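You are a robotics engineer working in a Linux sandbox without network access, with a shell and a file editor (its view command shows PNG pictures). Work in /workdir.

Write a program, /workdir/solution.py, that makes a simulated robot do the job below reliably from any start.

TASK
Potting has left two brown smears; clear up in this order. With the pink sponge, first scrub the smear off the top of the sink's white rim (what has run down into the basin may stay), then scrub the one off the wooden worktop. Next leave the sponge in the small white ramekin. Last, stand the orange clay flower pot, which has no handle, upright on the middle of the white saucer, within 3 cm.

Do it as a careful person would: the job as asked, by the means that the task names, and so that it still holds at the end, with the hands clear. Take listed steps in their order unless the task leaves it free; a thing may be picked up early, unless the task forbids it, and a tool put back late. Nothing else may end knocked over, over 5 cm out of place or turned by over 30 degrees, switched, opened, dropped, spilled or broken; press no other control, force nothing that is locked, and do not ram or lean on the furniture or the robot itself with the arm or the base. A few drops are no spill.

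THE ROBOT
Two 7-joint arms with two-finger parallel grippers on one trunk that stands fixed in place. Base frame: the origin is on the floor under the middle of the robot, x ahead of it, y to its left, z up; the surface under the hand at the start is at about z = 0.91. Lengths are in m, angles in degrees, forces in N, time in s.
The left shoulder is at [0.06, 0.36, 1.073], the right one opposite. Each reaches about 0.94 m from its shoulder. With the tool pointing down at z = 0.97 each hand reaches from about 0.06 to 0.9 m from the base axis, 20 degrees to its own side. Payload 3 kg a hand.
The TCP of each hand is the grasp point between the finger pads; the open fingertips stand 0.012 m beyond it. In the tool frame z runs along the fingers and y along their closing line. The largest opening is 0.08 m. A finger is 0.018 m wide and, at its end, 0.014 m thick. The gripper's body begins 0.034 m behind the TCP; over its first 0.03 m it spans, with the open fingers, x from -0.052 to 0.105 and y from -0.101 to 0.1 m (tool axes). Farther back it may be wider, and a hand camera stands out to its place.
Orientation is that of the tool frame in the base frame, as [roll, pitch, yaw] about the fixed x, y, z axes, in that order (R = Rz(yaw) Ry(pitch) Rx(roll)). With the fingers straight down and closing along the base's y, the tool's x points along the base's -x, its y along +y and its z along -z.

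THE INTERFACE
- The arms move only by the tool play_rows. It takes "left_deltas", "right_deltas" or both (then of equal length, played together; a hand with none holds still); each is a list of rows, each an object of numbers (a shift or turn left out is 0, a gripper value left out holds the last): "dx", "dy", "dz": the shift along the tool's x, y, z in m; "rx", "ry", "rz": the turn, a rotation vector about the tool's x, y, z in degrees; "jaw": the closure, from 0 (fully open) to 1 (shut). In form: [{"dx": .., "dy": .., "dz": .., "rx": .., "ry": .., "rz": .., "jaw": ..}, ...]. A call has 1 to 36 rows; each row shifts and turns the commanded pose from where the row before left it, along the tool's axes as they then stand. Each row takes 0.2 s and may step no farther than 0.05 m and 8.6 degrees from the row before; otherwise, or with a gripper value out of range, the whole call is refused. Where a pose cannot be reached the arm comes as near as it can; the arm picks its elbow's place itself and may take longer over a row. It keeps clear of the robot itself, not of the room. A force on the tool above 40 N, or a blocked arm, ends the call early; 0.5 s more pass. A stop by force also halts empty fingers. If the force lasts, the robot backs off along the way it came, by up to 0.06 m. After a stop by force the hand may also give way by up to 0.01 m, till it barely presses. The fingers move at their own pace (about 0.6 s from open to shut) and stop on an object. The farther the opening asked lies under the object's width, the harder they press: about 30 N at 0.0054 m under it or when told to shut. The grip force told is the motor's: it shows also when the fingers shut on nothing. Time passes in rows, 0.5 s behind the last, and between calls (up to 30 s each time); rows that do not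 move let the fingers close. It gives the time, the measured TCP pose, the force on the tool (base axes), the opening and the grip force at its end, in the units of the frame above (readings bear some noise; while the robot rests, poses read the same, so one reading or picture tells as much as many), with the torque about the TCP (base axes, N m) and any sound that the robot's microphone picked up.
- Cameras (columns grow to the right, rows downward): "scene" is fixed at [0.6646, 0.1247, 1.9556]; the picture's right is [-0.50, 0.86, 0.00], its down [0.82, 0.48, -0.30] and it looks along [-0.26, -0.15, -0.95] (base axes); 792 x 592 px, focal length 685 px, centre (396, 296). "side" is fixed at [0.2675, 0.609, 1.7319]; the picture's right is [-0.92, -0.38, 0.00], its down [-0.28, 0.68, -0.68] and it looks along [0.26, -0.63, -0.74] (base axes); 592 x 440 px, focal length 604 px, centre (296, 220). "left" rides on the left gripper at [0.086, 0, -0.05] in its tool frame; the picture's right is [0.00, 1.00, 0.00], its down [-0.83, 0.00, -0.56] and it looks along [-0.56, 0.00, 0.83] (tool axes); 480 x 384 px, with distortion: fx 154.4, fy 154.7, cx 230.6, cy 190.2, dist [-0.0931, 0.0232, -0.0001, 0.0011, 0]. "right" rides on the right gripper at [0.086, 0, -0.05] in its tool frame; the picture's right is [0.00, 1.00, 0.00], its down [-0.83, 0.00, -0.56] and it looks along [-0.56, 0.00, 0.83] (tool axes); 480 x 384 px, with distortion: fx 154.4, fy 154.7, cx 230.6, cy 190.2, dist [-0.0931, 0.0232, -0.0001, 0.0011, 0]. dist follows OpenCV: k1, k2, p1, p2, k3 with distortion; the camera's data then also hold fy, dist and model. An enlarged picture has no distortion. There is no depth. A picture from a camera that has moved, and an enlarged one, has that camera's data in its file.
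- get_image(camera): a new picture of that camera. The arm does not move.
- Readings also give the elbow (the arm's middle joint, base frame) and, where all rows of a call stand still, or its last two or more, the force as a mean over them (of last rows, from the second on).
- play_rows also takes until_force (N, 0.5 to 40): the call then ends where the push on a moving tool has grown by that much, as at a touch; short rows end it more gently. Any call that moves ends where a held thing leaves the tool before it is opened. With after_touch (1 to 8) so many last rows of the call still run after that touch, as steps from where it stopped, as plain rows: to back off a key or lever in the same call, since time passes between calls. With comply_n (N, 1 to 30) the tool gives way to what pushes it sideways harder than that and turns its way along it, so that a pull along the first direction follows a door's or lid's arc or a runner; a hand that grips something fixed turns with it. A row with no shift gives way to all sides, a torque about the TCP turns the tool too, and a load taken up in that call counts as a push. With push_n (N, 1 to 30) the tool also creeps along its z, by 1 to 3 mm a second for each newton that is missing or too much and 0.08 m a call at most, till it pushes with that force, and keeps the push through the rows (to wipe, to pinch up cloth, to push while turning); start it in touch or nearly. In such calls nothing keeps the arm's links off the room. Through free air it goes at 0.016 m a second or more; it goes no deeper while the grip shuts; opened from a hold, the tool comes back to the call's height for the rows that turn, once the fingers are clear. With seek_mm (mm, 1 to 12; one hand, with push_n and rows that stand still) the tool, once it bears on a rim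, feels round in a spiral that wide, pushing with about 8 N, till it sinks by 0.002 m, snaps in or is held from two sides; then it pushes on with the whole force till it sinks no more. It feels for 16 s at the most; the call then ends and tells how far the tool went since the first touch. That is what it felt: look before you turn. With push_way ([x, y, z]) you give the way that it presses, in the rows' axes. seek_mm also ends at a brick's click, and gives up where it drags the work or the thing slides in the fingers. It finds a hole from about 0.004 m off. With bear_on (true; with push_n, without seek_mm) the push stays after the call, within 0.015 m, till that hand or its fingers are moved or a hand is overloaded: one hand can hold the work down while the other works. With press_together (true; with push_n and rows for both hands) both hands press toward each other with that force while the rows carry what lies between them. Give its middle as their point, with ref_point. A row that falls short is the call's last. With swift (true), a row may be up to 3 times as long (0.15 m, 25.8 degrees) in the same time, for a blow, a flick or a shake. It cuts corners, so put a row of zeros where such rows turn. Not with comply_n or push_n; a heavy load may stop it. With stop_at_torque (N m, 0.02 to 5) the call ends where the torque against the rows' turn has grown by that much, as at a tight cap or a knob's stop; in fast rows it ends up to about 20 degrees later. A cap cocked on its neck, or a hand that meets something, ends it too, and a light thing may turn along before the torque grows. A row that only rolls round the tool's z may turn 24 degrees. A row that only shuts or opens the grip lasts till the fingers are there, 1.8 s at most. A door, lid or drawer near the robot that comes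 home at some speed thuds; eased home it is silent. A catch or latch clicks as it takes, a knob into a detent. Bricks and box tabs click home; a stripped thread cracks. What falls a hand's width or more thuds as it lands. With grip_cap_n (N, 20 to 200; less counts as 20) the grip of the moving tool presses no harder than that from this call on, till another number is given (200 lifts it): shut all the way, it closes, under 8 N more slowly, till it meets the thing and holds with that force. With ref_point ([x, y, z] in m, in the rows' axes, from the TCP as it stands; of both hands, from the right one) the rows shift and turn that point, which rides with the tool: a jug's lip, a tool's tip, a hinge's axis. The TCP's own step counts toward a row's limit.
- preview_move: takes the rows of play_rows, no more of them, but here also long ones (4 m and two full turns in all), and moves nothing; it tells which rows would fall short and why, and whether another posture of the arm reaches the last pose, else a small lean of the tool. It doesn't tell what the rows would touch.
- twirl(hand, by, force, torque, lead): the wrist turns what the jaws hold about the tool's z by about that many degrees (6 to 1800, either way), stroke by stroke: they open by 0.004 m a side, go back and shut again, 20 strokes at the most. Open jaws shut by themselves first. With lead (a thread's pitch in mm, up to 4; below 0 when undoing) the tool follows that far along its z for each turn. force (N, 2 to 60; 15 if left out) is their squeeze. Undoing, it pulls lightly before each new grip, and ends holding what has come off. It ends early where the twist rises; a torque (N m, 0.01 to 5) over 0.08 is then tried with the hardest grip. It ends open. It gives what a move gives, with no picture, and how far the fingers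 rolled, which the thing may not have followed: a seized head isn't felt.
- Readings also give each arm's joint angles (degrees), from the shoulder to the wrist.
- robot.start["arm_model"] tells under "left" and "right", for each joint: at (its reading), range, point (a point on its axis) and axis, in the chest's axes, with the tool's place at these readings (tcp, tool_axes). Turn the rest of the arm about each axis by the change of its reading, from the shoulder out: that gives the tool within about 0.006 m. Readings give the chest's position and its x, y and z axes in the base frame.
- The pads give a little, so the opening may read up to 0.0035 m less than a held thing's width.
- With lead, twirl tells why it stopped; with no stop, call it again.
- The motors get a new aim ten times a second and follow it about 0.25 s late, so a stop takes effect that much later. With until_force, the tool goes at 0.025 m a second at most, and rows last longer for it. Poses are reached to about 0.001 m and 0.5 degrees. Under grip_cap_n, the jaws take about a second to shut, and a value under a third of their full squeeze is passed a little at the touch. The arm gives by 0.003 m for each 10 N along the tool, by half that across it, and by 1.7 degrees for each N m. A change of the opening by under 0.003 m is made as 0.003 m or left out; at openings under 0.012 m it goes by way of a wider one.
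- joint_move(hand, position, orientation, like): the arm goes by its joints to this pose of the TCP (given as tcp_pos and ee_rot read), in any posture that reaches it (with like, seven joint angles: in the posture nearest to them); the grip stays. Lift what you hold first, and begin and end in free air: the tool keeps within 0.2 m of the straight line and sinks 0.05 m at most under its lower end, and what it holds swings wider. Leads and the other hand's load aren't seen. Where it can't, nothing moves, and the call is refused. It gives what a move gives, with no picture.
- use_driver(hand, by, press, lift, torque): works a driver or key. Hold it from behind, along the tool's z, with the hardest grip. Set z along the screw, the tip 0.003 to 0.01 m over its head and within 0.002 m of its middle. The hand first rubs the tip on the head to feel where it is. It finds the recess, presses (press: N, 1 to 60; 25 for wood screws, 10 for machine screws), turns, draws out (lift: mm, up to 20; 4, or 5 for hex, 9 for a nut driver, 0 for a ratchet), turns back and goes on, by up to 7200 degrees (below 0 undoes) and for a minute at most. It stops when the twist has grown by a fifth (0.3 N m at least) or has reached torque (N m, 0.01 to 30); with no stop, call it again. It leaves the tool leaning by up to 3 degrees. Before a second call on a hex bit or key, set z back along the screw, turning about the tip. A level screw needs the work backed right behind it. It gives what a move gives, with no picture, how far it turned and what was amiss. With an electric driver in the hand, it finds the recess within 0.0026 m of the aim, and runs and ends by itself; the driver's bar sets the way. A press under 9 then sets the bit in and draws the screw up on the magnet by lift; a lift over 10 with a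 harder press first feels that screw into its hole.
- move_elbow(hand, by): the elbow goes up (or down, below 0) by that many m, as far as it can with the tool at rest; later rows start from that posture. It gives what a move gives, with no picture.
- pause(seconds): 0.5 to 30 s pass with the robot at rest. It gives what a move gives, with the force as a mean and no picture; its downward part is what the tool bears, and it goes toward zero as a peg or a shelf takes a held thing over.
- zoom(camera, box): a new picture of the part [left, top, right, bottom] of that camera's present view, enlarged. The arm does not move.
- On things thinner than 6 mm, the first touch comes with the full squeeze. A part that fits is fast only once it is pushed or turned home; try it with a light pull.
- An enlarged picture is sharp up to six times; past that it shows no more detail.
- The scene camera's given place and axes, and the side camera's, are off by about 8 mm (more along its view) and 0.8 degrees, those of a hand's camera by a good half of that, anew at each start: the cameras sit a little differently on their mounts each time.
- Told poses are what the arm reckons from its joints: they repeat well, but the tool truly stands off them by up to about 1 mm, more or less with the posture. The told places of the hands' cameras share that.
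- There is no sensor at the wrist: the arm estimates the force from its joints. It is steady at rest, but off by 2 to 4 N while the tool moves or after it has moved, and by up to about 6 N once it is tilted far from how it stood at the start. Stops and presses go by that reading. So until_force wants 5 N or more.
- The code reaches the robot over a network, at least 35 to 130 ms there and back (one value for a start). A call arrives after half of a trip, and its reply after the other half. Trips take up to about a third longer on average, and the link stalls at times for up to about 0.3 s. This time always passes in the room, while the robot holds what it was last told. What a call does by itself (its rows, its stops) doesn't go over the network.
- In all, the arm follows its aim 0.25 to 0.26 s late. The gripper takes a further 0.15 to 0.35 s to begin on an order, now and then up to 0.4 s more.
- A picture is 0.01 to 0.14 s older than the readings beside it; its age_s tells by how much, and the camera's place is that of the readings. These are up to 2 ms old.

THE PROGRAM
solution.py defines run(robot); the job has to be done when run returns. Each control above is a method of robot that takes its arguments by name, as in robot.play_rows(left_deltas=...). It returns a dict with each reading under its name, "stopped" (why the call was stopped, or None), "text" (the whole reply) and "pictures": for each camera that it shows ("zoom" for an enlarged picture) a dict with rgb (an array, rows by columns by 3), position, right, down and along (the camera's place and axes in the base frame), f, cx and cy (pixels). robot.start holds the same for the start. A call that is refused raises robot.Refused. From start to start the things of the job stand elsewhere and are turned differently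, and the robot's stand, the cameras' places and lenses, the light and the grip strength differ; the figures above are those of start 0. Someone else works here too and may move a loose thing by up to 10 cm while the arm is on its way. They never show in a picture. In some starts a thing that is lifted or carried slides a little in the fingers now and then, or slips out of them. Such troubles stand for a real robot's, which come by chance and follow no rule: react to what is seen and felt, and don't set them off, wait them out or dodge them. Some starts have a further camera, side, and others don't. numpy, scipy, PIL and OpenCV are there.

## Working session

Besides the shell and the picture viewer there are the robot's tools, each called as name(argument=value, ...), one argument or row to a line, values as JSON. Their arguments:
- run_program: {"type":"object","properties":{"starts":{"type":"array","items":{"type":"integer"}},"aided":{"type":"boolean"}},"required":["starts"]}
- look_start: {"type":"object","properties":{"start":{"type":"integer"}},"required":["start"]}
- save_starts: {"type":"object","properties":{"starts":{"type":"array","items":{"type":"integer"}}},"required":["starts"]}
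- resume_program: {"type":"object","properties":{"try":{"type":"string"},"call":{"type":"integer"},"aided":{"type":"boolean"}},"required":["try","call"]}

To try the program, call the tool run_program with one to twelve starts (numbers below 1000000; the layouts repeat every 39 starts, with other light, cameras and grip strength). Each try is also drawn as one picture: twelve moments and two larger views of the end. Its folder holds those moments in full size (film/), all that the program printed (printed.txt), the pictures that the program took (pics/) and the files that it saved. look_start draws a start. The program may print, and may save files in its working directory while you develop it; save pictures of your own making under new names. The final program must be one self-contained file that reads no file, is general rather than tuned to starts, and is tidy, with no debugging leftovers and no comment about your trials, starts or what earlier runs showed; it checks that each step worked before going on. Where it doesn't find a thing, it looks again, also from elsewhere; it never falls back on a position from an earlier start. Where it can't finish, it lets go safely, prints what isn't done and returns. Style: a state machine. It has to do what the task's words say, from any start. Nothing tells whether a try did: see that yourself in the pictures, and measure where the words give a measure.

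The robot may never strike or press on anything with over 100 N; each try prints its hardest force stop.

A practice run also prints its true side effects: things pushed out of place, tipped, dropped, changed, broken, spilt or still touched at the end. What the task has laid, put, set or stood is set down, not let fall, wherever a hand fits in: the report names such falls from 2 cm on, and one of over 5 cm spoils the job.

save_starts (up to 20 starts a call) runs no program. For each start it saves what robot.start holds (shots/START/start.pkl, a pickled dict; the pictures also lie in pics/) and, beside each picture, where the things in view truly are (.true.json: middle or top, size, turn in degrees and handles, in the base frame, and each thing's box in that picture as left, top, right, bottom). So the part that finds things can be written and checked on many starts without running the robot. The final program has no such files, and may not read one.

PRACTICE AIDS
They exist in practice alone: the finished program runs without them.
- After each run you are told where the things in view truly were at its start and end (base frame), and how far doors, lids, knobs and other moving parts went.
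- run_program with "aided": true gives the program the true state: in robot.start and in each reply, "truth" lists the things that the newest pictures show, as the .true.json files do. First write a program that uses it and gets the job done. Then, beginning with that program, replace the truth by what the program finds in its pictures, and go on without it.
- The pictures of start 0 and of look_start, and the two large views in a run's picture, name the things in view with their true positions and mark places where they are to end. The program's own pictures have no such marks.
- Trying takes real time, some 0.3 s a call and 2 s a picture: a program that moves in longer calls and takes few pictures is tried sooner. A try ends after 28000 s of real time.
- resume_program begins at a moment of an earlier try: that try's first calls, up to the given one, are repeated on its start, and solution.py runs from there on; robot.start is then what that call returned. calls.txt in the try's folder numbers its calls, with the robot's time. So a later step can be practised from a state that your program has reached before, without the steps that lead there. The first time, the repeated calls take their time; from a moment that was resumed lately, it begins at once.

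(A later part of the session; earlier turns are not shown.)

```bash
    def play(self, rows, **options):
        """Play the rows; returns why they were stopped, or None."""
        for first in range(0, len(rows), self.ROWS_PER_CALL):
            self.reply = self.robot.play_rows(**{f"{self.side}_deltas": rows[first:first + self.ROWS_PER_CALL]}, **options)
            if self.reply["stopped"]:
                return self.reply["stopped"]
        return None

    def move(self, waypoints, step, **options):
        """Go straight from waypoint to waypoint, by at most `step` in each row."""
        rows, last, axes = [], self.pose, self.axes
        for goal in waypoints:
            count = max(np.linalg.norm((goal - last)[:3]) / step, np.linalg.norm((goal - last)[3:]) / self.TURN_PER_ROW)
            for between in np.linspace(last, goal, int(count) + 2)[1:]:
                turn = Rotation.from_matrix(axes.T @ tool_axes(between)).as_rotvec(degrees=True)
                shift = (between - last)[:3] @ axes
                rows.append(dict(zip(("dx", "dy", "dz", "rx", "ry", "rz"), map(float, (*shift, *turn)))))
                last, axes = between, tool_axes(between)
        return self.play(rows, **options)

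    def set_opening(self, opening, rows=1):
        """Bring the fingers to this opening, over so many rows."""
        closures = np.clip(1 - np.linspace(self.opening, opening, rows + 1)[1:] / FULL_OPENING, 0, 1)
        if self.play([{"jaw": float(closure)} for closure in closures] + [{}, {}]):
            self.play([{"jaw": float(closures[-1])}, {}, {}])

E
cat > dev/src/g_job.py <<'E'

# ---------------------------------------------------------------- the job

class State(Enum):
    CLEAR_THE_WAY = auto()
    SURVEY = auto()
    TAKE_SPONGE = auto()
    LAY_SPONGE_DOWN = auto()
    TOPPLE_SPONGE = auto()
    SCRUB_RIM = auto()
    SCRUB_WORKTOP = auto()
    LEAVE_SPONGE = auto()
    PRESS_SPONGE_IN = auto()
    TAKE_POT = auto()
    STAND_POT = auto()
    CHECK_POT = auto()
    RECOVER = auto()
    FINISH = auto()


class Step(Enum):
    RIM = "scrub the smear off the sink's rim"
    WORKTOP = "scrub the smear off the worktop"
    SPONGE = "leave the sponge in the ramekin"
    POT = "stand the flower pot on the saucer"


# What the hand holds: points on it in the tool frame, and the pixels that it covers in the picture.
Load = namedtuple("Load", "colour points pixels")

LEFT_REST = pose((0.32, 0.45), 1.30, 0)
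RIGHT_REST = pose((0.40, -0.20), 1.22, 0)
SURVEY_POSES = np.array([pose((0.40, -0.22), 1.21, 0), pose((0.62, -0.08), 1.21, 0), pose((0.64, -0.04), 1.19, -90),
                         pose((0.48, -0.10), 1.19, -90), pose((0.38, 0.0), 1.19, -90), pose((0.38, 0.0), 1.19, 0)])

SPONGE_GRIP_HEIGHT = 0.026  # of the TCP over what the flat sponge lies on
SPONGE_HANG = 0.029  # from the TCP down to the held sponge's underside
SPONGE_SQUEEZED = 0.024
SCRUB_HEIGHT = 0.022
POT_LEAN = 22
POT_WALL = 0.0425  # radius of the middle of the wall
POT_GRIP_DEPTH = 0.011
POT_OPENING = 0.036
MOST_VISITS = 8


class Job:
    """The state machine. Each state is a method of its name that returns the next state."""

    def __init__(self, robot):
        self.robot = robot
        self.arm = Arm(robot, "right")
        self.visits = Counter()
        self.done, self.doubted = set(), set()
        self.room = self.mount = self.wood = None
        self.sponge = self.rim_smear = self.worktop_smear = self.to_scrub = None
        self.load = None
        self.grip_fit_for_work = False

    def run(self):
        state = State.CLEAR_THE_WAY
        while state is not State.FINISH:
            self.visits[state] += 1
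            if self.visits[state] > MOST_VISITS * (3 if state is State.RECOVER else 1):
                print(f"giving up at {state.name}")
                break
            print(state.name)
            try:
                state = getattr(self, state.name.lower())()
            except (Setback, self.robot.Refused) as trouble:
                print(f"  setback: {trouble}")
                state = State.RECOVER
        self.finish()

    def next_state(self):
        """The state that the job's first open step calls for."""
        step = next((step for step in Step if step not in self.done | self.doubted), None)
        if self.to_scrub is None:
            return State.SURVEY
        if step is None:
            return State.FINISH
        if step is Step.POT:
            return State.STAND_POT if self.load else State.TAKE_POT
        if not self.load:
            return State.TAKE_SPONGE
        if not self.grip_fit_for_work:
            return State.LAY_SPONGE_DOWN
        return {Step.RIM: State.SCRUB_RIM, Step.WORKTOP: State.SCRUB_WORKTOP, Step.SPONGE: State.LEAVE_SPONGE}[step]

    # ------------------------------------------------------------ looking

    def picture(self):
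        return View(self.robot.get_image(camera="right")["pictures"]["right"], self.arm.opening)

    def look(self):
        """A new view, in which the load is checked and things that have been moved are followed."""
        view = self.picture().interpret(self.mount, self.wood)
        if self.load:
            self.check_load(view)
        for kind, centre in self.room.things.items():
            depth = view.position[2] - WORKTOP - kind.height
            if kind not in self.carried() and distance(centre, view.position) < 2.2 * depth:
                found = self.room.sight(kind, [view], centre)
                if found is not None and distance(found, centre) > 0.01:
                    print(f"  the {kind.name} has moved")
                    self.room.things[kind] = found
        return view

    def check_load(self, view):
        """Note if the load has slid in the fingers; raise a setback if it has left them."""
        pixels = largest_patch(view.colours[self.load.colour])
        overlap = np.sum(pixels & self.load.pixels) / np.sum(pixels | self.load.pixels)
        self.dbg = overlap
        if self.load.colour == "pink":
            gone = overlap < 0.3 or self.arm.read("grip_force") < 0.7
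        else:
            gone = overlap < 0.3 or self.arm.opening < 0.001
            self.room.things[POT] = self.arm.to_base(self.load.points).mean(axis=0)[:2]
        if gone:
            self.load = None
            raise Setback("the load has slipped out")
        if overlap < 0.8:
            self.grip_fit_for_work = False

    def view_from_above(self, target, height, unlike=()):
        """Bring the camera over a point, at a yaw unlike the given ones, and look."""
        yaws = yaws_like(self.room.yaw, 30)
        options = np.array([pose(target[:2] + heading(yaw) * (CAMERA[0] - short), height, yaw)
                            for yaw in yaws for short in (0.02, 0.06, 0.10, 0.14)])
        needed = np.maximum(self.room.lowest(options, self.body(), self.room.heights(self.carried()), 0.015), height)
        cameras = options[:, :2] - CAMERA[0] * heading(options[:, 3])
        cost = (3 * (needed - height) + 20 * overreach(options) + distance(cameras, target)
                + 0.0004 * np.abs(options[:, 3] - self.arm.pose[3]) + 0.0004 * np.abs(options[:, 3] + 60))
        for yaw in unlike:
            cost += 0.3 * (np.abs(options[:, 3] - yaw) < 50)
        self.travel(options[np.argmin(cost)])
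        return self.look()

    def locate(self, kind, view=None):
        """Where a round thing is now: from the given view if that shows it, else from ever higher ones."""
        yaws = []
        for height in (None, WORKTOP + kind.height + 0.07, 1.13, 1.2):
            if height:
                view = self.view_from_above(self.room.things[kind], height, yaws)
                yaws.append(self.arm.pose[3])
            found = view and self.room.sight(kind, [view], self.room.things[kind] if len(yaws) < 3 else None)
            if found is not None:
                self.room.things[kind] = found
                return found
        raise NotFound(kind.name)

    def locate_sponge(self):
        """Where the sponge lies now; unless it is plainly flat on the worktop, two views have to agree."""
        views, yaws = [], []
        in_basin = self.room.place(self.room.measure(self.sponge.centre)[0], 0.1)
        for target, height in ((None, 1.04), (None, 1.08), (in_basin, 1.12), (None, 1.2), (in_basin, 1.2)):
            views.append(self.view_from_above(self.sponge.centre if target is None else target, height, yaws[-1:]))
            yaws.append(self.arm.pose[3])
            alone = fit_sponge(views[-1:], self.room.floors_near)
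            if alone is None:
                views.pop()
                continue
            self.sponge = fit_sponge(views[-2:], self.room.floors_near) or alone
            if len(views) > 1 or lies_flat(self.sponge):
                return self.sponge
        raise NotFound("sponge")

    # ------------------------------------------------------------ moving

    def carried(self):
        return (POT,) if self.load and self.load.colour == "clay" else ()

    def body(self):
        hand = hand_points(self.arm.opening)
        return np.concatenate([hand, self.load.points]) if self.load else hand

    def move(self, waypoints, step):
        """Move through the waypoints; a stop or a miss is a setback."""
        stopped = self.arm.move(waypoints, step)
        if self.load and self.load.colour == "pink":
            self.sponge = self.sponge._replace(centre=self.arm.pose[:3])
        if stopped:
            raise Setback(stopped)
        if np.linalg.norm((self.arm.pose - waypoints[-1])[:3]) > 0.012:
            raise Setback("the hand did not get to its place")

    def travel(self, goal):
        """Go to the goal, or to just as far above it as keeps everything clear."""
        if self.load:
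            self.move(self.room.route(self.arm.pose, goal, self.body(), 0.015, True, self.carried()), 0.025)
        else:
            path = self.room.route(self.arm.pose, goal, self.body(), 0.024, False)
            self.move([*path[:-1:2], path[-1]], 0.045)

    def lower_to(self, goal):
        """Line up over the goal, then go straight down."""
        self.move([pose(goal, self.arm.pose[2], *goal[3:]), raised(goal, min(0.01, self.arm.pose[2] - goal[2]))], 0.012)
        self.move([goal], 0.004)

    def rise(self, by):
        self.move([raised(self.arm.pose, by)], 0.01)

    def set_down(self, surface):
        """Lower the load till it rests on the surface, and let go of it."""
        gap = self.arm.to_base(self.load.points)[:, 2].min() - surface
        if self.carried():
            resting = raised(self.arm.pose, -gap)
            self.arm.move([raised(resting, min(gap, 0.02))], 0.008)
            for _ in range(3):
                self.arm.move([raised(resting, -0.008)], 0.0015, until_force=5)
                if self.arm.pose[2] < resting[2] + 0.005:
                    break
            self.room.things[POT] = self.arm.to_base(self.load.points).mean(axis=0)[:2]
            opening = POT_OPENING
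        else:
            self.arm.move([raised(self.arm.pose, -gap - 0.002)], 0.006)
            opening = min(self.load_width + 0.016, FULL_OPENING)
        self.load = None
        self.arm.set_opening(opening, rows=4)
        self.rise(0.04)

    # ------------------------------------------------------------ states: getting ready

    def clear_the_way(self):
        left = Arm(self.robot, "left")
        left.move([pose(left.pose[:2] - (0.05, 0), LEFT_REST[2], *left.pose[3:]), LEFT_REST], 0.045)
        self.arm.move([pose(self.arm.pose, max(self.arm.pose[2], 1.25), *self.arm.pose[3:])], 0.045)
        return State.SURVEY

    def survey(self):
        """Look over the worktop from all round; each further try looks from other places."""
        tries = self.visits[State.SURVEY] - 1
        views = []
        for stop in SURVEY_POSES + [*(0.04 * min(tries, 1) * heading(135 * tries)), 0.01 * tries, 0, 0]:
            self.move([stop], 0.045)
            views.append(self.picture())
        self.wood = wood_tint(views)
        self.mount = calibrate([view.interpret(np.zeros(6), self.wood) for view in views])
        room = Room([view.interpret(self.mount, self.wood) for view in views])
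        for kind in (SAUCER, POT, RAMEKIN):
            found = room.sight(kind, views)
            if found is None:
                raise NotFound(kind.name)
            room.things[kind] = found
        self.sponge = fit_sponge(views[-2:], room.floors_near) or fit_sponge(views, room.floors_near)
        if self.sponge is None:
            raise NotFound("sponge")
        self.rim_smear, _ = room.rim_smear(views, room.front, room.back - Room.LEDGE, 0.15)
        self.worktop_smear = room.worktop_smear(views)
        if len(self.rim_smear) < 10 or len(self.worktop_smear) < 30:
            raise NotFound("smear")
        flat = room.grid.distance(self.sponge.centre) < 0.055
        flat[room.grid.index(self.worktop_smear)] = True
        room.carve(views, ndimage.binary_dilation(flat, iterations=4))
        self.room = room
        self.to_scrub = {Step.RIM: self.rim_smear, Step.WORKTOP: self.worktop_smear}
        return self.next_state()

    # ------------------------------------------------------------ states: the sponge

    def plan_sponge_grip(self, sponge):
        """The best grip: its pose, the width to grip, the opening to come with, and whether it is fit for work."""
        floor = sponge.centre[2] - sponge.size[2] / 2
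        z = floor + max(SPONGE_GRIP_HEIGHT, sponge.size[2] - 0.008)
        plans = []
        for turn, width, length in ((0, sponge.size[1], sponge.size[0]), (90, sponge.size[0], sponge.size[1])):
            opening = min(width + (0.012 if lies_flat(sponge) else 0.022), FULL_OPENING)
            options = list(itertools.product(yaws_like(sponge.yaw + turn, 180), (0, -0.15, 0.15, -0.3, 0.3), (0, 15, 30, -15)))
            grips = np.array([pose(sponge.centre[:2] + heading(yaw) * shift * length, z, yaw, lean) for yaw, shift, lean in options])
            clearances = self.room.clearance(grips, hand_points(opening), floor) - overreach(grips)
            for (yaw, shift, lean), grip, clearance in zip(options, grips, clearances):
                for_work = lies_flat(sponge) and not (turn or shift or lean) and clearance > 0.002
                worth = for_work + min(clearance, 0.012) - 0.01 * abs(shift) - 0.0001 * abs(lean) - 0.00003 * abs(yaw + 60)
                plans.append((worth, clearance, grip, width, opening, for_work))
        _, clearance, *plan = max(plans, key=lambda plan: plan[0])
        if clearance < -0.01:
            raise Setback("no room for the fingers round the sponge")
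        return plan

    def take_sponge(self):
        sponge = self.locate_sponge()
        if sponge.size[2] > SPONGE[2] and distance(sponge.centre, self.room.free_spot(sponge.centre, self.keep_off())) < 0.02:
            return State.TOPPLE_SPONGE
        grip, width, opening, for_work = self.plan_sponge_grip(sponge)
        self.arm.set_opening(opening)
        self.travel(raised(grip, 0.03))
        for stage in (raised(grip, 0.03), grip):
            self.lower_to(stage)
            seen = outline(self.look(), "pink")
            gaps = seen and outline_gaps([seen], sponge_points(*sponge[:3]))
            self.dbg = gaps
            if seen is None or len(gaps) and np.median(np.abs(gaps)) > 3 + 2 * sponge.misfit:
                self.rise(0.02)
                raise Setback("the sponge is no longer where it was")
        self.arm.set_opening(SPONGE_SQUEEZED if for_work else 0.75 * width, rows=2)
        lying = sponge_points(*sponge[:3])
        points = self.arm.to_tool(np.concatenate([lying, lying - (0, 0, SPONGE_HANG - SPONGE_GRIP_HEIGHT)]))
        self.rise(0.014)
        pixels = largest_patch(self.look().colours["pink"])
        if self.arm.read("grip_force") < 0.7 or pixels.sum() < 1000:
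            raise Setback("the fingers did not get the sponge")
        self.load, self.load_width, self.grip_fit_for_work = Load("pink", points, pixels), width, for_work
        return self.next_state()

    def keep_off(self):
        """The points that the sponge must not be laid on."""
        return np.empty((0, 2)) if Step.WORKTOP in self.done else self.worktop_smear

    def lay_sponge_down(self):
        """Lay the sponge where there is room to take it anew, squarely and by its width."""
        spot = self.room.free_spot(self.arm.pose, self.keep_off())
        across = 0 if self.load_width < SPONGE[0] else 90
        options = np.array([pose(spot, WORKTOP + SPONGE_GRIP_HEIGHT, yaw) for yaw in yaws_like(self.arm.pose[3], 15)])
        regrips = np.array([options + [0, 0, 0, across + flip, 0] for flip in (0, 180)])
        clearance = np.minimum(self.room.clearance(options, hand_points(FULL_OPENING), WORKTOP),
                               self.room.clearance(regrips, hand_points(0.06), WORKTOP).max(axis=0))
        goal = options[np.argmax(np.minimum(clearance, 0.012) - 0.00005 * np.abs(options[:, 3] - self.arm.pose[3]))]
        goal[4] = self.arm.pose[4]
        self.travel(goal)
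        self.look()
        self.set_down(WORKTOP)
        return State.TAKE_SPONGE

    def topple_sponge(self):
        """Push the sponge over by its top where it stands on a narrow face."""
        sponge = self.sponge
        pushes = np.array([[pose(sponge.centre[:2] + heading(yaw) * way, WORKTOP + sponge.size[2], yaw) for way in (-0.03, 0.03)]
                           for yaw in yaws_like(sponge.yaw + 90, 180)])
        pushes = np.concatenate([pushes, pushes[:, ::-1]])
        start, end = pushes[np.argmax(self.room.clearance(pushes, hand_points(0.01), WORKTOP).min(axis=1))]
        self.arm.set_opening(0.012)
        self.travel(raised(start, 0.03))
        self.lower_to(start)
        self.move([end], 0.006)
        self.rise(0.03)
        return State.TAKE_SPONGE

    def scrub(self, state, strokes, surface):
        """Press the sponge on at the first pose and scrub through the others; further tries press harder."""
        strokes = np.array(strokes)
        strokes[:, 2] = surface + SCRUB_HEIGHT - 0.001 * min(self.visits[state] - 1, 3)
        self.travel(raised(strokes[0], 0.02))
        before = dict(self.room.things)
        self.look()
        if not self.grip_fit_for_work or any(self.room.things[kind] is not before[kind] for kind in before):
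            return False
        self.lower_to(strokes[0])
        self.move(strokes[1:], 0.0125)
        self.rise(0.02)
        return True

    def judge_scrubbing(self, state, step, rest, seen):
        """Go on if the smear is seen to be gone, else note what is left of it."""
        if not len(rest) and seen > 0.9:
            self.done.add(step)
        elif self.visits[state] >= MOST_VISITS - 2:
            self.doubted.add(step)
        elif len(rest):
            self.to_scrub[step] = rest
        return self.next_state()

    def scrub_rim(self):
        room, along = self.room, self.to_scrub[Step.RIM]
        middle, half = (along.min() + along.max()) / 2, max(np.ptp(along) / 2 + 0.008, 0.025)
        ways = middle + np.linspace(-half, half, 5)
        lanes = np.array([[pose(room.place(way, RIM_WIDTH / 2 + inward), RIM + SCRUB_HEIGHT, yaw) for way in ways]
                          for yaw in yaws_like(room.yaw - 90, 180) for inward in (0, 0.005, 0.01)])
        clearance = room.clearance(lanes, self.body(), RIM).min(axis=1)
        lane = lanes[np.argmax(np.minimum(clearance, 0.006))]
        if not self.scrub(State.SCRUB_RIM, [lane[2], *[lane[0], lane[-1]] * 5, lane[1]], RIM):
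            return self.next_state()
        start, end = self.rim_smear.min() - 0.035, self.rim_smear.max() + 0.035
        self.travel(pose(room.place((start + end) / 2, -0.05), RIM + 0.055, room.yaw - 90))
        return self.judge_scrubbing(State.SCRUB_RIM, Step.RIM, *room.rim_smear([self.look()], start, end, 0.06))

    def scrub_worktop(self):
        room, points = self.room, self.to_scrub[Step.WORKTOP]
        plans = []
        for yaw in yaws_like(room.yaw, 15):
            axes = heading([yaw, yaw + 90])
            low, high = (points @ axes.T).min(axis=0), (points @ axes.T).max(axis=0)
            middle, half = (low + high) / 2, np.maximum((high - low) / 2 + (-0.012, 0.004), (0, 0.02))
            lanes = np.linspace(-half[0], half[0], int(2 * half[0] / 0.03 + 0.8) + 1) if half[0] > 0.003 else [0]
            strokes = np.array([pose((middle + (lane, way * half[1])) @ axes, WORKTOP + SCRUB_HEIGHT, yaw)
                                for lane in lanes for way in (0, -1, 1, -1, 1, -1, 1, -1, 1, 0)])
            clearance = room.clearance(strokes, self.body(), WORKTOP).min()
            overhang = max(room.front + 0.025 - room.measure(strokes)[0].min(), 0)
            plans.append((min(clearance, 0.012) - overhang - 0.00003 * abs(yaw - self.arm.pose[3]), strokes))
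        if not self.scrub(State.SCRUB_WORKTOP, max(plans, key=lambda plan: plan[0])[1], WORKTOP):
            return self.next_state()
        view = self.view_from_above(self.worktop_smear.mean(axis=0), WORKTOP + 0.07)
        rest, seen = room.worktop_rest([view], self.worktop_smear)
        if len(rest) or seen < 0.99:
            other = self.view_from_above(self.worktop_smear.mean(axis=0), WORKTOP + 0.09, [self.arm.pose[3]])
            rest, seen = room.worktop_rest([view, other], self.worktop_smear)
        return self.judge_scrubbing(State.SCRUB_WORKTOP, Step.WORKTOP, rest, seen)

    def over_ramekin(self, z):
        """The pose over the ramekin's middle that leaves the hand the most room."""
        options = np.array([pose(self.room.things[RAMEKIN], WORKTOP + 0.039, yaw, lean)
                            for yaw in yaws_like(self.room.yaw, 15) for lean in (0, 8, 16)])
        clearance = self.room.clearance(options, hand_points(0.06), WORKTOP, without=[RAMEKIN])
        best = options[np.argmax(np.minimum(clearance, 0.012) - 2 * overreach(options) - 0.001 * options[:, 4]
                                 - 0.00003 * np.abs(options[:, 3] + 75))]
        return pose(best, z, *best[3:])

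    def leave_sponge(self):
        """Lower the sponge into the ramekin's mouth and open there: inside, the fingers have no room to open."""
        release = WORKTOP + RAMEKIN.height + FINGERTIP + 0.002
        self.travel(self.over_ramekin(release + 0.03))
        for z in (release + 0.03, release + 0.018, release):
            expected = self.room.things[RAMEKIN]
            centre = self.locate(RAMEKIN, self.look())
            if not self.grip_fit_for_work or distance(centre, expected) > 0.008 or distance(centre, self.arm.pose) > 0.008:
                return self.next_state()
            self.lower_to(pose(centre, z, *self.arm.pose[3:]))
        centre = self.locate(RAMEKIN, self.look())
        if distance(centre, self.arm.pose) > 0.008:
            return self.next_state()
        self.load = None
        self.arm.set_opening(0.06, rows=5)
        self.move([raised(self.arm.pose, 0.026)], 0.005)
        return State.PRESS_SPONGE_IN

    def press_sponge_in(self):
        """Press the sponge down in the ramekin with the fingertips, and see that it lies inside."""
        lip = WORKTOP + RAMEKIN.height
        self.arm.set_opening(0.012)
        above = pose(self.locate(RAMEKIN, self.look()), lip + 0.04, *self.arm.pose[3:])
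        if distance(above, self.arm.pose) < 0.008:
            for way, z in ((0, lip - 0.006), (0.011, lip - 0.005), (-0.011, lip - 0.005)):
                spot = above[:2] + way * heading(above[3])
                self.lower_to(pose(spot, z, *above[3:]))
                self.move([pose(spot, lip + (0.02 if way >= 0 else 0.04), *above[3:])], 0.008)
        view = self.view_from_above(self.room.things[RAMEKIN], lip + 0.07)
        centre = self.locate(RAMEKIN, view)
        seen = outline(view, "pink")
        reach = seen and distance(view.on_plane(seen.slopes, lip), centre).max()
        self.dbg = reach
        if seen and reach < RAMEKIN.radius:
            self.done.add(Step.SPONGE)
        elif seen and distance(view.on_plane(seen.slopes, lip).mean(axis=0), centre) < 0.02 and self.visits[State.PRESS_SPONGE_IN] % 3:
            self.travel(self.over_ramekin(lip + 0.04))
            return State.PRESS_SPONGE_IN
        return self.next_state()

    # ------------------------------------------------------------ states: the pot

    def pot_grips(self, centre, side):
        """Poses that pinch the wall on one side of a pot standing at `centre`, and how much room each leaves."""
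        z = self.room.base(POT, centre) + POT.height - POT_GRIP_DEPTH
        grips = np.array([pose(centre + side * POT_WALL * heading(yaw + 90), z, yaw, POT_LEAN) for yaw in yaws_like(0, 10)])
        clearance = self.room.clearance(grips, hand_points(POT_OPENING), WORKTOP, without=[POT])
        return grips, np.minimum(clearance, 0.018) - overreach(grips) - 0.00002 * np.abs(grips[:, 3] - 20)

    def take_pot(self):
        self.arm.set_opening(POT_OPENING)
        centre = self.locate(POT)
        if distance(centre, self.room.things[SAUCER]) < 0.015:
            return State.CHECK_POT
        plans = []
        for side in (1, -1):
            grips, worth = self.pot_grips(centre, side)
            there, worth_there = self.pot_grips(self.room.things[SAUCER], side)
            worth -= 0.00003 * np.abs(grips[:, 3] - there[np.argmax(worth_there), 3])
            plans.append((worth.max() + worth_there.max() + 0.002 * side, side, grips[np.argmax(worth)]))
        _, self.pot_side, grip = max(plans, key=lambda plan: plan[0])
        self.travel(raised(grip, 0.05))
        foot = at_height(centre, self.room.base(POT, centre))
        for stage in (raised(grip, 0.032), grip):
            self.lower_to(stage)
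            fit = fit_pot(self.look(), foot)
            self.dbg = fit and (fit[0] - foot, fit[1:])
            if fit is None or distance(fit[0], foot) > 0.01:
                self.rise(0.04)
                raise Setback("the pot is no longer where it was")
        self.arm.set_opening(0.0, rows=3)
        foot = self.arm.to_tool(foot)
        self.rise(0.014)
        view = self.picture().interpret(self.mount, self.wood)
        if not 0.001 < self.arm.opening < 0.012:
            raise Setback("the fingers did not get the pot's wall")
        self.hold_pot(view, self.arm.to_base(foot))
        return State.STAND_POT

    def hold_pot(self, view, foot):
        """Take note of how the pot hangs in the fingers."""
        foot, tilt, misfit = fit_pot(view, foot) or (foot, (0, 0), 0)
        self.dbg = (self.arm.to_tool(foot), np.degrees(tilt), misfit)
        self.load = Load("clay", self.arm.to_tool(pot_points(foot, tilt)), largest_patch(view.colours["clay"]))
        self.grip_fit_for_work = True

    def pot_foot(self):
        return self.arm.to_base(self.load.points[:len(self.load.points) // 3]).mean(axis=0)

    def stand_pot(self):
        saucer = self.room.things[SAUCER]
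        grips, worth = self.pot_grips(saucer, self.pot_side)
        goal = grips[np.argmax(worth - 0.00003 * np.abs(grips[:, 3] - self.arm.pose[3]))]
        self.travel(goal)
        for gap in (0.012, 0.008):
            view = self.look()
            if not self.grip_fit_for_work:
                self.hold_pot(view, self.pot_foot())
            centre = self.locate(SAUCER, view)
            if distance(centre, saucer) > 0.012 or distance(centre, self.pot_foot()) > 0.03:
                return State.STAND_POT
            lowest = self.arm.to_base(self.load.points)[:, 2].min()
            self.lower_to(self.arm.pose + [*(centre - self.pot_foot()[:2]), WORKTOP + FLOOR_THICKNESS + gap - lowest, 0, 0])
        if distance(self.locate(SAUCER, self.look()), self.pot_foot()) > 0.012:
            return State.STAND_POT
        self.set_down(WORKTOP + FLOOR_THICKNESS)
        return State.CHECK_POT

    def check_pot(self):
        view = self.view_from_above(self.room.things[SAUCER], WORKTOP + 0.2)
        off = distance(self.locate(SAUCER, view), self.locate(POT, view))
        print(f"  the pot stands {1000 * off:.0f} mm off the saucer's middle")
        if off < 0.016:
            self.done.add(Step.POT)
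        return self.next_state()

    # ------------------------------------------------------------ states: trouble and the end

    def recover(self):
        """Take stock after a setback: what is still in the hand, and what is still to do."""
        if self.load:
            self.look()
        elif self.room:
            self.arm.move([raised(self.arm.pose, 0.02)], 0.01)
        return self.next_state()

    def finish(self):
        """Put down whatever is held, take the hand clear, and tell what is not done."""
        try:
            if self.load:
                self.travel(pose(self.room.free_spot(self.arm.pose, np.empty((0, 2))), WORKTOP, *self.arm.pose[3:]))
                self.set_down(WORKTOP)
            if self.room:
                self.travel(RIGHT_REST)
        except (Setback, self.robot.Refused) as trouble:
            print(f"  setback: {trouble}")
            if self.load:
                self.set_down(float(self.room.floors_near(self.arm.pose).max()))
            self.arm.move([pose(self.arm.pose, RIGHT_REST[2], *self.arm.pose[3:])], 0.02)
        for step in Step:
            print(("done: " if step in self.done else "NOT DONE: ") + step.value)


def lies_flat(sponge):
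    """Whether the sponge lies on the worktop on its broad face."""
    return abs(sponge.centre[2] - WORKTOP - SPONGE[2] / 2) < 0.002 and sponge.misfit < 1.8


def run(robot):
    Job(robot).run()
E
cat > dev/hook.py <<'E'


# ---- dev hook (not part of the final file)
import builtins, pickle, traceback, time as _t
np.set_printoptions(precision=4, suppress=True, linewidth=200)
_LOG = open('log.txt', 'w')
_J = [None]; _N = [0]; _T = {}
def _log(*a):
    builtins.print(*a, file=_LOG, flush=True)
def print(*a):
    j = _J[0]; _log('%6.1f' % j.arm.reply['clock'], *a)
def _short(v):
    if isinstance(v, np.ndarray) and v.size > 8: return 'arr%s med|.|=%.3f max=%.3f' % (v.shape, np.median(np.abs(v)), v.max())
    return str(v).replace('\n', ' ').replace('array', '')
def _setattr(self, k, v):
    if k == 'dbg':
        fr = traceback.extract_stack()[-2]; _log('         dbg', fr.name, _short(v))
        if isinstance(v, np.ndarray) and v.ndim == 2: np.save('map%03d_%s.npy' % (_N[0], fr.name), v.astype(np.float32))
    object.__setattr__(self, k, v)
Job.__setattr__ = _setattr; Room.__setattr__ = _setattr
def _picture(self):
    r = self.robot.get_image(camera='right'); _N[0] += 1
    s = ''
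    for t in r.get('truth') or []:
        n = t['name']
        if n in ('pink sponge', 'ramekin', 'flower pot', 'saucer'):
            c = np.array(t['centre'])
            if n not in _T or np.linalg.norm(c - _T[n]) > .0025: s += ' %s%s%s' % (n[-6:], t['centre'], ' tilt %s' % t['tilt'] if t.get('tilt') else '')
            _T[n] = c
    pickle.dump(dict(pic=r['pictures']['right'], read=dict(self.arm.reply, pictures=None, truth=r.get('truth')), mount=self.mount, wood=self.wood), open('v%03d.pkl' % _N[0], 'wb'))
    _log('       pic', _N[0], np.round(self.arm.pose, 3).tolist(), 'op', self.arm.opening, 'gf', self.arm.read('grip_force'), 'F', self.arm.read('force'), 'elb', np.round(self.arm.read('elbow'), 2), s)
    return View(r['pictures']['right'], self.arm.opening)
Job.picture = _picture
_sight = Room.sight
def _sight2(self, kind, views, near=None):
    f = _sight(self, kind, views, near)
    _log('         sight', kind.name, None if f is None else (np.round(f, 4).tolist(), 'err', np.round((f - _T[kind.name][:2]) * 1000, 1).tolist() if kind.name in _T else ''))
    return f
Room.sight = _sight2
_fs = fit_sponge
def fit_sponge(views, floors):
    f = _fs(views, floors); _log('         sponge', f and (np.round(f.centre, 4).tolist(), round(float(f.yaw), 1), f.size[2], round(float(f.misfit), 2))); return f
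_play = Arm.play
def _play2(self, rows, **o):
    s = _play(self, rows, **o)
    if s: _log('         STOP', s, self.pose, self.read('force'), self.opening, self.read('grip_force'))
    return s
Arm.play = _play2
def run(robot):
    _J[0] = Job(robot); t = _t.process_time()
    try: _J[0].run()
    except Exception:
        _log(traceback.format_exc()); builtins.print(traceback.format_exc()[-600:])
    j = _J[0]
    builtins.print('done', sorted(s.name for s in j.done), 'visits', {k.name: v for k, v in j.visits.items() if v > 1}, 'cpu %.0f' % (_t.process_time() - t))
E
cat > dev/build.sh <<'E'
#!/bin/bash
cd /workdir
if [ "$1" = final ]; then cat dev/src/*.py > solution.py; else cat dev/src/*.py dev/hook.py > solution.py; fi
python3 -m py_compile solution.py && wc -l solution.py
E
chmod +x dev/build.sh; dev/build.sh
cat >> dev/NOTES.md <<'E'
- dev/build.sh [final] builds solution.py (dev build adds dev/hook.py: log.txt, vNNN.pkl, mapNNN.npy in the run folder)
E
cat > dev/t10.py <<'E'
from t7 import *
import time
for (V,T,wood),run in zip(DS,runs()):
    if '010' not in run: continue
    VV=V[:6]
    R=S.Room(VV); sp=np.array(T['pink sponge']['centre'][:2])
    for k in (S.SAUCER,S.POT,S.RAMEKIN): R.things[k]=R.sight(k,VV)
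    sm=R.worktop_smear(VV); a,_=R.rim_smear(VV,R.front,R.back-.14,.15); d=a+R.origin[0]-sp[0]
    print(run[-7:],'rim %.4f yaw %.2f front %.3f back %.3f'%(R.origin[1]-sp[1],R.yaw,R.front+R.origin[0]-sp[0],R.back+R.origin[0]-sp[0]),'smear',sm.min(0)-sp,sm.max(0)-sp,len(sm),'rimsm %.3f %.3f'%(d.min(),d.max()),[np.round((R.things[k]-T[k.name]['centre'][:2])*1000,1) for k in R.things],S.fit_sponge(V[-1:],R.floors_near).misfit)
    class Rb: start={}
    j=S.Job(Rb()); j.room=R; s=S.fit_sponge(V[-1:],R.floors_near); t=time.time(); print('   ',j.plan_sponge_grip(s),R.free_spot(sp,sm)-sp,time.time()-t)
E
cd dev; sed -i 's/S.calibrate(V\[:7\])\[0\]/S.calibrate(V[:7])/' t7.py; python3 t10.py
```

```text
1348 solution.py
start13 rim 0.0709 yaw -0.05 front -0.159 back 0.456 smear [-0.117 -0.142] [-0.066 -0.082] 265 rimsm -0.082 -0.018 [array([-0.7,  0.3]), array([-0.4,  1. ]), array([-0.3,  0.9])] 0.6118959353526251
    [array([ 0.4303, -0.0693,  0.936 , -0.0448,  0.    ]), np.float64(0.066), np.float64(0.078), False] [-0.03  -0.001] 0.03267407417297363
_start2 rim 0.0691 yaw -0.01 front -0.154 back 0.461 smear [-0.115 -0.138] [-0.064 -0.087] 217 rimsm -0.082 -0.016 [array([ 0.9, -0.1]), array([0.5, 0.7]), array([0.5, 0.8])] 0.5929878490119634
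    [array([ 0.3803, -0.0193,  0.936 , -0.3867,  0.    ]), np.float64(0.066), np.float64(0.078), False] [-0.034 -0.003] 0.03457832336425781
start20 rim 0.0690 yaw -0.18 front -0.157 back 0.461 smear [-0.115 -0.139] [-0.067 -0.082] 249 rimsm -0.082 -0.019 [array([ 1. , -0.5]), array([-0.4,  0.2]), array([-0.2,  0.6])] 0.6688222918638053
    [array([ 0.3736, -0.0692,  0.936 , -0.3972, 15.    ]), np.float64(0.066), np.float64(0.078), False] [-0.031 -0.004] 0.03551506996154785
start24 rim 0.0692 yaw -0.05 front -0.157 back 0.458 smear [-0.115 -0.138] [-0.067 -0.084] 236 rimsm -0.083 -0.018 [array([-0.4, -0. ]), array([-0.9,  0.9]), array([-0.6,  0.9])] 0.7514681045351033
    [array([ 0.3794, -0.0193,  0.936 , -0.2386,  0.    ]), np.float64(0.066), np.float64(0.078), False] [-0.028 -0.003] 0.030779123306274414
start26 rim 0.0684 yaw -0.34 front -0.154 back 0.462 smear [-0.115 -0.14 ] [-0.067 -0.083] 246 rimsm -0.081 -0.016 [array([ 0.7, -0.8]), array([0.4, 0.2]), array([0.9, 0.2])] 0.7038356262608673
    [array([ 0.3809,  0.0308,  0.936 , -0.4995,  0.    ]), np.float64(0.066), np.float64(0.078), False] [-0.025 -0.005] 0.03294730186462402
start36 rim 0.0690 yaw -0.03 front -0.154 back 0.458 smear [-0.112 -0.141] [-0.067 -0.09 ] 214 rimsm -0.081 -0.017 [array([ 0.3, -1.4]), array([0. , 0.1]), array([0.3, 0.2])] 0.6874575596264106
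    [array([  0.3795,  -0.0196,   0.936 , -89.9464,   0.    ]), np.float64(0.046), np.float64(0.057999999999999996), np.True_] [-0.01  -0.003] 0.031885385513305664
start38 rim 0.0693 yaw -0.47 front -0.156 back 0.457 smear [-0.114 -0.139] [-0.066 -0.082] 248 rimsm -0.081 -0.018 [array([ 0.5, -0.6]), array([0.2, 1. ]), array([-0.4,  0.6])] 0.683876273203709
    [array([  0.4303,  -0.0695,   0.936 , -90.062 ,   0.    ]), np.float64(0.046), np.float64(0.057999999999999996), np.True_] [ 0.    -0.004] 0.03177285194396973
_start5 rim 0.0690 yaw -0.01 front -0.157 back 0.461 smear [-0.112 -0.141] [-0.067 -0.084] 240 rimsm -0.082 -0.017 [array([ 1. , -0.6]), array([-0.1, -0.2]), array([0.5, 0.3])] 0.7466595639885861
    [array([  0.3805,  -0.0196,   0.936 , -90.4132,   0.    ]), np.float64(0.046), np.float64(0.057999999999999996), np.True_] [-0.001 -0.003] 0.03406476974487305
```

```bash
cd /workdir && ls dev dev/src && wc -l dev/src/* && cat dev/build.sh dev/hook.py && cat dev/src/a_head.py
```

```text
dev:
build.sh
ds.py
e1.py
e2.py
e3.py
e4.py
e5.py
e6.py
e7.py
e8.py
hook.py
lib0.py
mont.py
src
t1.py
t10.py
t2.py
t3.py
t4.py
t5.py
t6.py
t7.py
t8.py
t9.py
tab.py
v.py

dev/src:
a_head.py
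b_view.py
b_zcal.py
c_round.py
d_sponge.py
e_room.py
f_arm.py
g_job.py
  157 dev/src/a_head.py
   96 dev/src/b_view.py
   63 dev/src/b_zcal.py
   66 dev/src/c_round.py
   78 dev/src/d_sponge.py
  216 dev/src/e_room.py
   61 dev/src/f_arm.py
  556 dev/src/g_job.py
 1293 total
#!/bin/bash
cd /workdir
if [ "$1" = final ]; then cat dev/src/*.py > solution.py; else cat dev/src/*.py dev/hook.py > solution.py; fi
python3 -m py_compile solution.py && wc -l solution.py


# ---- dev hook (not part of the final file)
import builtins, pickle, traceback, time as _t
np.set_printoptions(precision=4, suppress=True, linewidth=200)
_LOG = open('log.txt', 'w')
_J = [None]; _N = [0]; _T = {}
def _log(*a):
    builtins.print(*a, file=_LOG, flush=True)
def print(*a):
    j = _J[0]; _log('%6.1f' % j.arm.reply['clock'], *a)
def _short(v):
    if isinstance(v, np.ndarray) and v.size > 8: return 'arr%s med|.|=%.3f max=%.3f' % (v.shape, np.median(np.abs(v)), v.max())
    return str(v).replace('\n', ' ').replace('array', '')
def _setattr(self, k, v):
    if k == 'dbg':
        fr = traceback.extract_stack()[-2]; _log('         dbg', fr.name, _short(v))
        if isinstance(v, np.ndarray) and v.ndim == 2: np.save('map%03d_%s.npy' % (_N[0], fr.name), v.astype(np.float32))
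    object.__setattr__(self, k, v)
Job.__setattr__ = _setattr; Room.__setattr__ = _setattr
def _picture(self):
    r = self.robot.get_image(camera='right'); _N[0] += 1
    s = ''
    for t in r.get('truth') or []:
        n = t['name']
        if n in ('pink sponge', 'ramekin', 'flower pot', 'saucer'):
            c = np.array(t['centre'])
            if n not in _T or np.linalg.norm(c - _T[n]) > .0025: s += ' %s%s%s' % (n[-6:], t['centre'], ' tilt %s' % t['tilt'] if t.get('tilt') else '')
            _T[n] = c
    pickle.dump(dict(pic=r['pictures']['right'], read=dict(self.arm.reply, pictures=None, truth=r.get('truth')), mount=self.mount, wood=self.wood), open('v%03d.pkl' % _N[0], 'wb'))
    _log('       pic', _N[0], np.round(self.arm.pose, 3).tolist(), 'op', self.arm.opening, 'gf', self.arm.read('grip_force'), 'F', self.arm.read('force'), 'elb', np.round(self.arm.read('elbow'), 2), s)
    return View(r['pictures']['right'], self.arm.opening)
Job.picture = _picture
_sight = Room.sight
def _sight2(self, kind, views, near=None):
    f = _sight(self, kind, views, near)
    _log('         sight', kind.name, None if f is None else (np.round(f, 4).tolist(), 'err', np.round((f - _T[kind.name][:2]) * 1000, 1).tolist() if kind.name in _T else ''))
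    return f
Room.sight = _sight2
_fs = fit_sponge
def fit_sponge(views, floors):
    f = _fs(views, floors); _log('         sponge', f and (np.round(f.centre, 4).tolist(), round(float(f.yaw), 1), f.size[2], round(float(f.misfit), 2))); return f
_play = Arm.play
def _play2(self, rows, **o):
    s = _play(self, rows, **o)
    if s: _log('         STOP', s, self.pose, self.read('force'), self.opening, self.read('grip_force'))
    return s
Arm.play = _play2
def run(robot):
    _J[0] = Job(robot); t = _t.process_time()
    try: _J[0].run()
    except Exception:
        _log(traceback.format_exc()); builtins.print(traceback.format_exc()[-600:])
    j = _J[0]
    builtins.print('done', sorted(s.name for s in j.done), 'visits', {k.name: v for k, v in j.visits.items() if v > 1}, 'cpu %.0f' % (_t.process_time() - t))
"""Scrub two smears off with the sponge, leave it in the ramekin, stand the flower pot on the saucer.

The right arm does the job and sees it through its hand camera; the left arm only moves aside.
The job itself is the state machine `Job` at the end of this file.
"""
import itertools
from collections import Counter, namedtuple
from enum import Enum, auto

import cv2
import numpy as np
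from scipy import ndimage
from scipy.optimize import least_squares
from scipy.spatial.transform import Rotation

# The room and the things (m).
WORKTOP = 0.91
RIM = WORKTOP + 0.02
BASIN = WORKTOP - 0.11
RIM_WIDTH = 0.03
SPONGE = np.array([0.066, 0.046, 0.025])
FLOOR_THICKNESS = 0.009  # of the saucer and of the ramekin

# A round thing is known by its colour and by the step round its lip: `edge` is the radius of that
# step, and `contrast` the mix of log red, green and blue that rises there on the way outward.
Round = namedtuple("Round", "name radius height colour edge contrast")
SAUCER = Round("saucer", 0.070, 0.020, "white", 0.0712, (0.4, 0, -1))
POT = Round("flower pot", 0.045, 0.080, "clay", 0.040, (0, 1, 0))
RAMEKIN = Round("ramekin", 0.042, 0.045, "white", 0.0425, (0.6, 0, -1))
POT_FOOT = 0.034

# The robot (m, degrees).
SHOULDER = np.array([0.06, -0.36, 1.073])
WRIST_BEHIND_TCP = 0.21
WRIST_REACH = 0.77
YAW_RANGE = (-110, 170)
CAMERA = np.array([0.086, 0.0, -0.05])
FULL_OPENING = 0.08
FINGERTIP = 0.012


class Setback(Exception):
    """Something went otherwise than planned; the job can go on from a fresh look."""


class NotFound(Setback):
    """Something does not show in the pictures."""

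    def __str__(self):
        return f"the {self.args[0]} was not found"


# ---------------------------------------------------------------- geometry

def heading(degrees):
    """Unit vector(s) in the floor plane."""
    angle = np.radians(degrees)
    return np.stack([np.cos(angle), np.sin(angle)], -1)


def at_height(xy, z):
    xy = np.asarray(xy, float)[..., :2]
    return np.concatenate([xy, np.full(xy.shape[:-1] + (1,), z)], -1)


def distance(a, b):
    """In the floor plane."""
    return np.linalg.norm(np.asarray(a)[..., :2] - np.asarray(b)[..., :2], axis=-1)


def pose(xy, z, yaw, lean=0.0):
    """A pose of the hand: its camera faces toward `yaw`, its wrist leans back from there by `lean`."""
    return np.array([xy[0], xy[1], z, yaw, lean], float)


def raised(hand_pose, by):
    return hand_pose + [0, 0, by, 0, 0]


def tool_axes(poses):
    angles = np.stack([poses[..., 3], 180 - poses[..., 4]], -1)
    return Rotation.from_euler("ZY", angles.reshape(-1, 2), degrees=True).as_matrix().reshape(poses.shape[:-1] + (3, 3))


def yaws_like(yaw, period):
    """The yaws within the wrist's range that differ from this one by whole periods."""
    return np.arange(YAW_RANGE[0] + (yaw - YAW_RANGE[0]) % period, YAW_RANGE[1], period)


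def overreach(poses):
    """By how much the poses lie beyond the arm's easy reach."""
    wrists = poses[..., :3] - WRIST_BEHIND_TCP * tool_axes(poses)[..., 2]
    return np.maximum(np.linalg.norm(wrists - SHOULDER, axis=-1) - WRIST_REACH, 0)


def corners(low, high):
    return np.array(list(itertools.product(*zip(low, high))), float)


def box_surface(low, high, spacing):
    counts = np.ceil(np.subtract(high, low) / spacing).astype(int) + 1
    points = np.array(list(itertools.product(*map(np.linspace, low, high, counts))))
    return points[np.any((points == low) | (points == high), axis=1)]


def finger_boxes(opening):
    boxes = []
    for side in (1, -1):
        for half_width, thickness, z0, z1 in ((0.009, 0.014, -0.004, FINGERTIP), (0.0105, 0.026, -0.034, -0.004)):
            y0, y1 = sorted((side * opening / 2, side * (opening / 2 + thickness)))
            boxes.append(((-half_width, y0, z0), (half_width, y1, z1)))
    return boxes


def hand_points(opening):
    """Points on the fingers, the body, the camera and the wrist, in the tool frame."""
    body = (((-0.031, -0.102, -0.07), (0.031, 0.102, -0.034)), ((-0.052, -0.02, -0.08), (-0.028, 0.02, -0.044)),
            ((0.03, -0.014, -0.081), (0.105, 0.014, -0.045)), ((-0.06, -0.06, -0.15), (0.06, 0.06, -0.12)))
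    return np.concatenate([box_surface(*box, 0.016) for box in finger_boxes(opening)]
                          + [box_surface(*box, 0.03) for box in body])


class Grid:
    """A raster over the floor plane; rows run along x, columns along y."""

    def __init__(self, low, high, cell):
        self.low, self.cell = np.array(low, float), cell
        self.x, self.y = np.meshgrid(*(np.arange(a, b, cell) for a, b in zip(low, high)), indexing="ij")
        self.xy = np.stack([self.x, self.y], -1)

    @classmethod
    def around(cls, centre, reach, cell):
        return cls(np.subtract(centre[:2], reach), np.add(centre[:2], reach), cell)

    def at(self, z):
        return at_height(self.xy, z)

    def distance(self, centre):
        return np.hypot(self.x - centre[0], self.y - centre[1])

    def index(self, xy):
        cells = np.rint((np.asarray(xy)[..., :2] - self.low) / self.cell).astype(int)
        return tuple(np.moveaxis(np.clip(cells, 0, np.array(self.x.shape) - 1), -1, 0))

    def disc(self, diameter):
        steps = np.arange(-round(diameter / 2 / self.cell), round(diameter / 2 / self.cell) + 1)
        return (np.hypot(steps, steps[:, None]) < steps[-1] + 0.45).astype(np.uint8)

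    def opened(self, mask, diameter):
        """The mask without its parts that are narrower than `diameter`."""
        return cv2.morphologyEx(mask.astype(np.uint8), cv2.MORPH_OPEN, self.disc(diameter)) > 0


def largest_patch(mask):
    labels, count = ndimage.label(mask, np.ones((3, 3)))
    return labels == 1 + np.argmax(np.bincount(labels.ravel())[1:]) if count else mask
```

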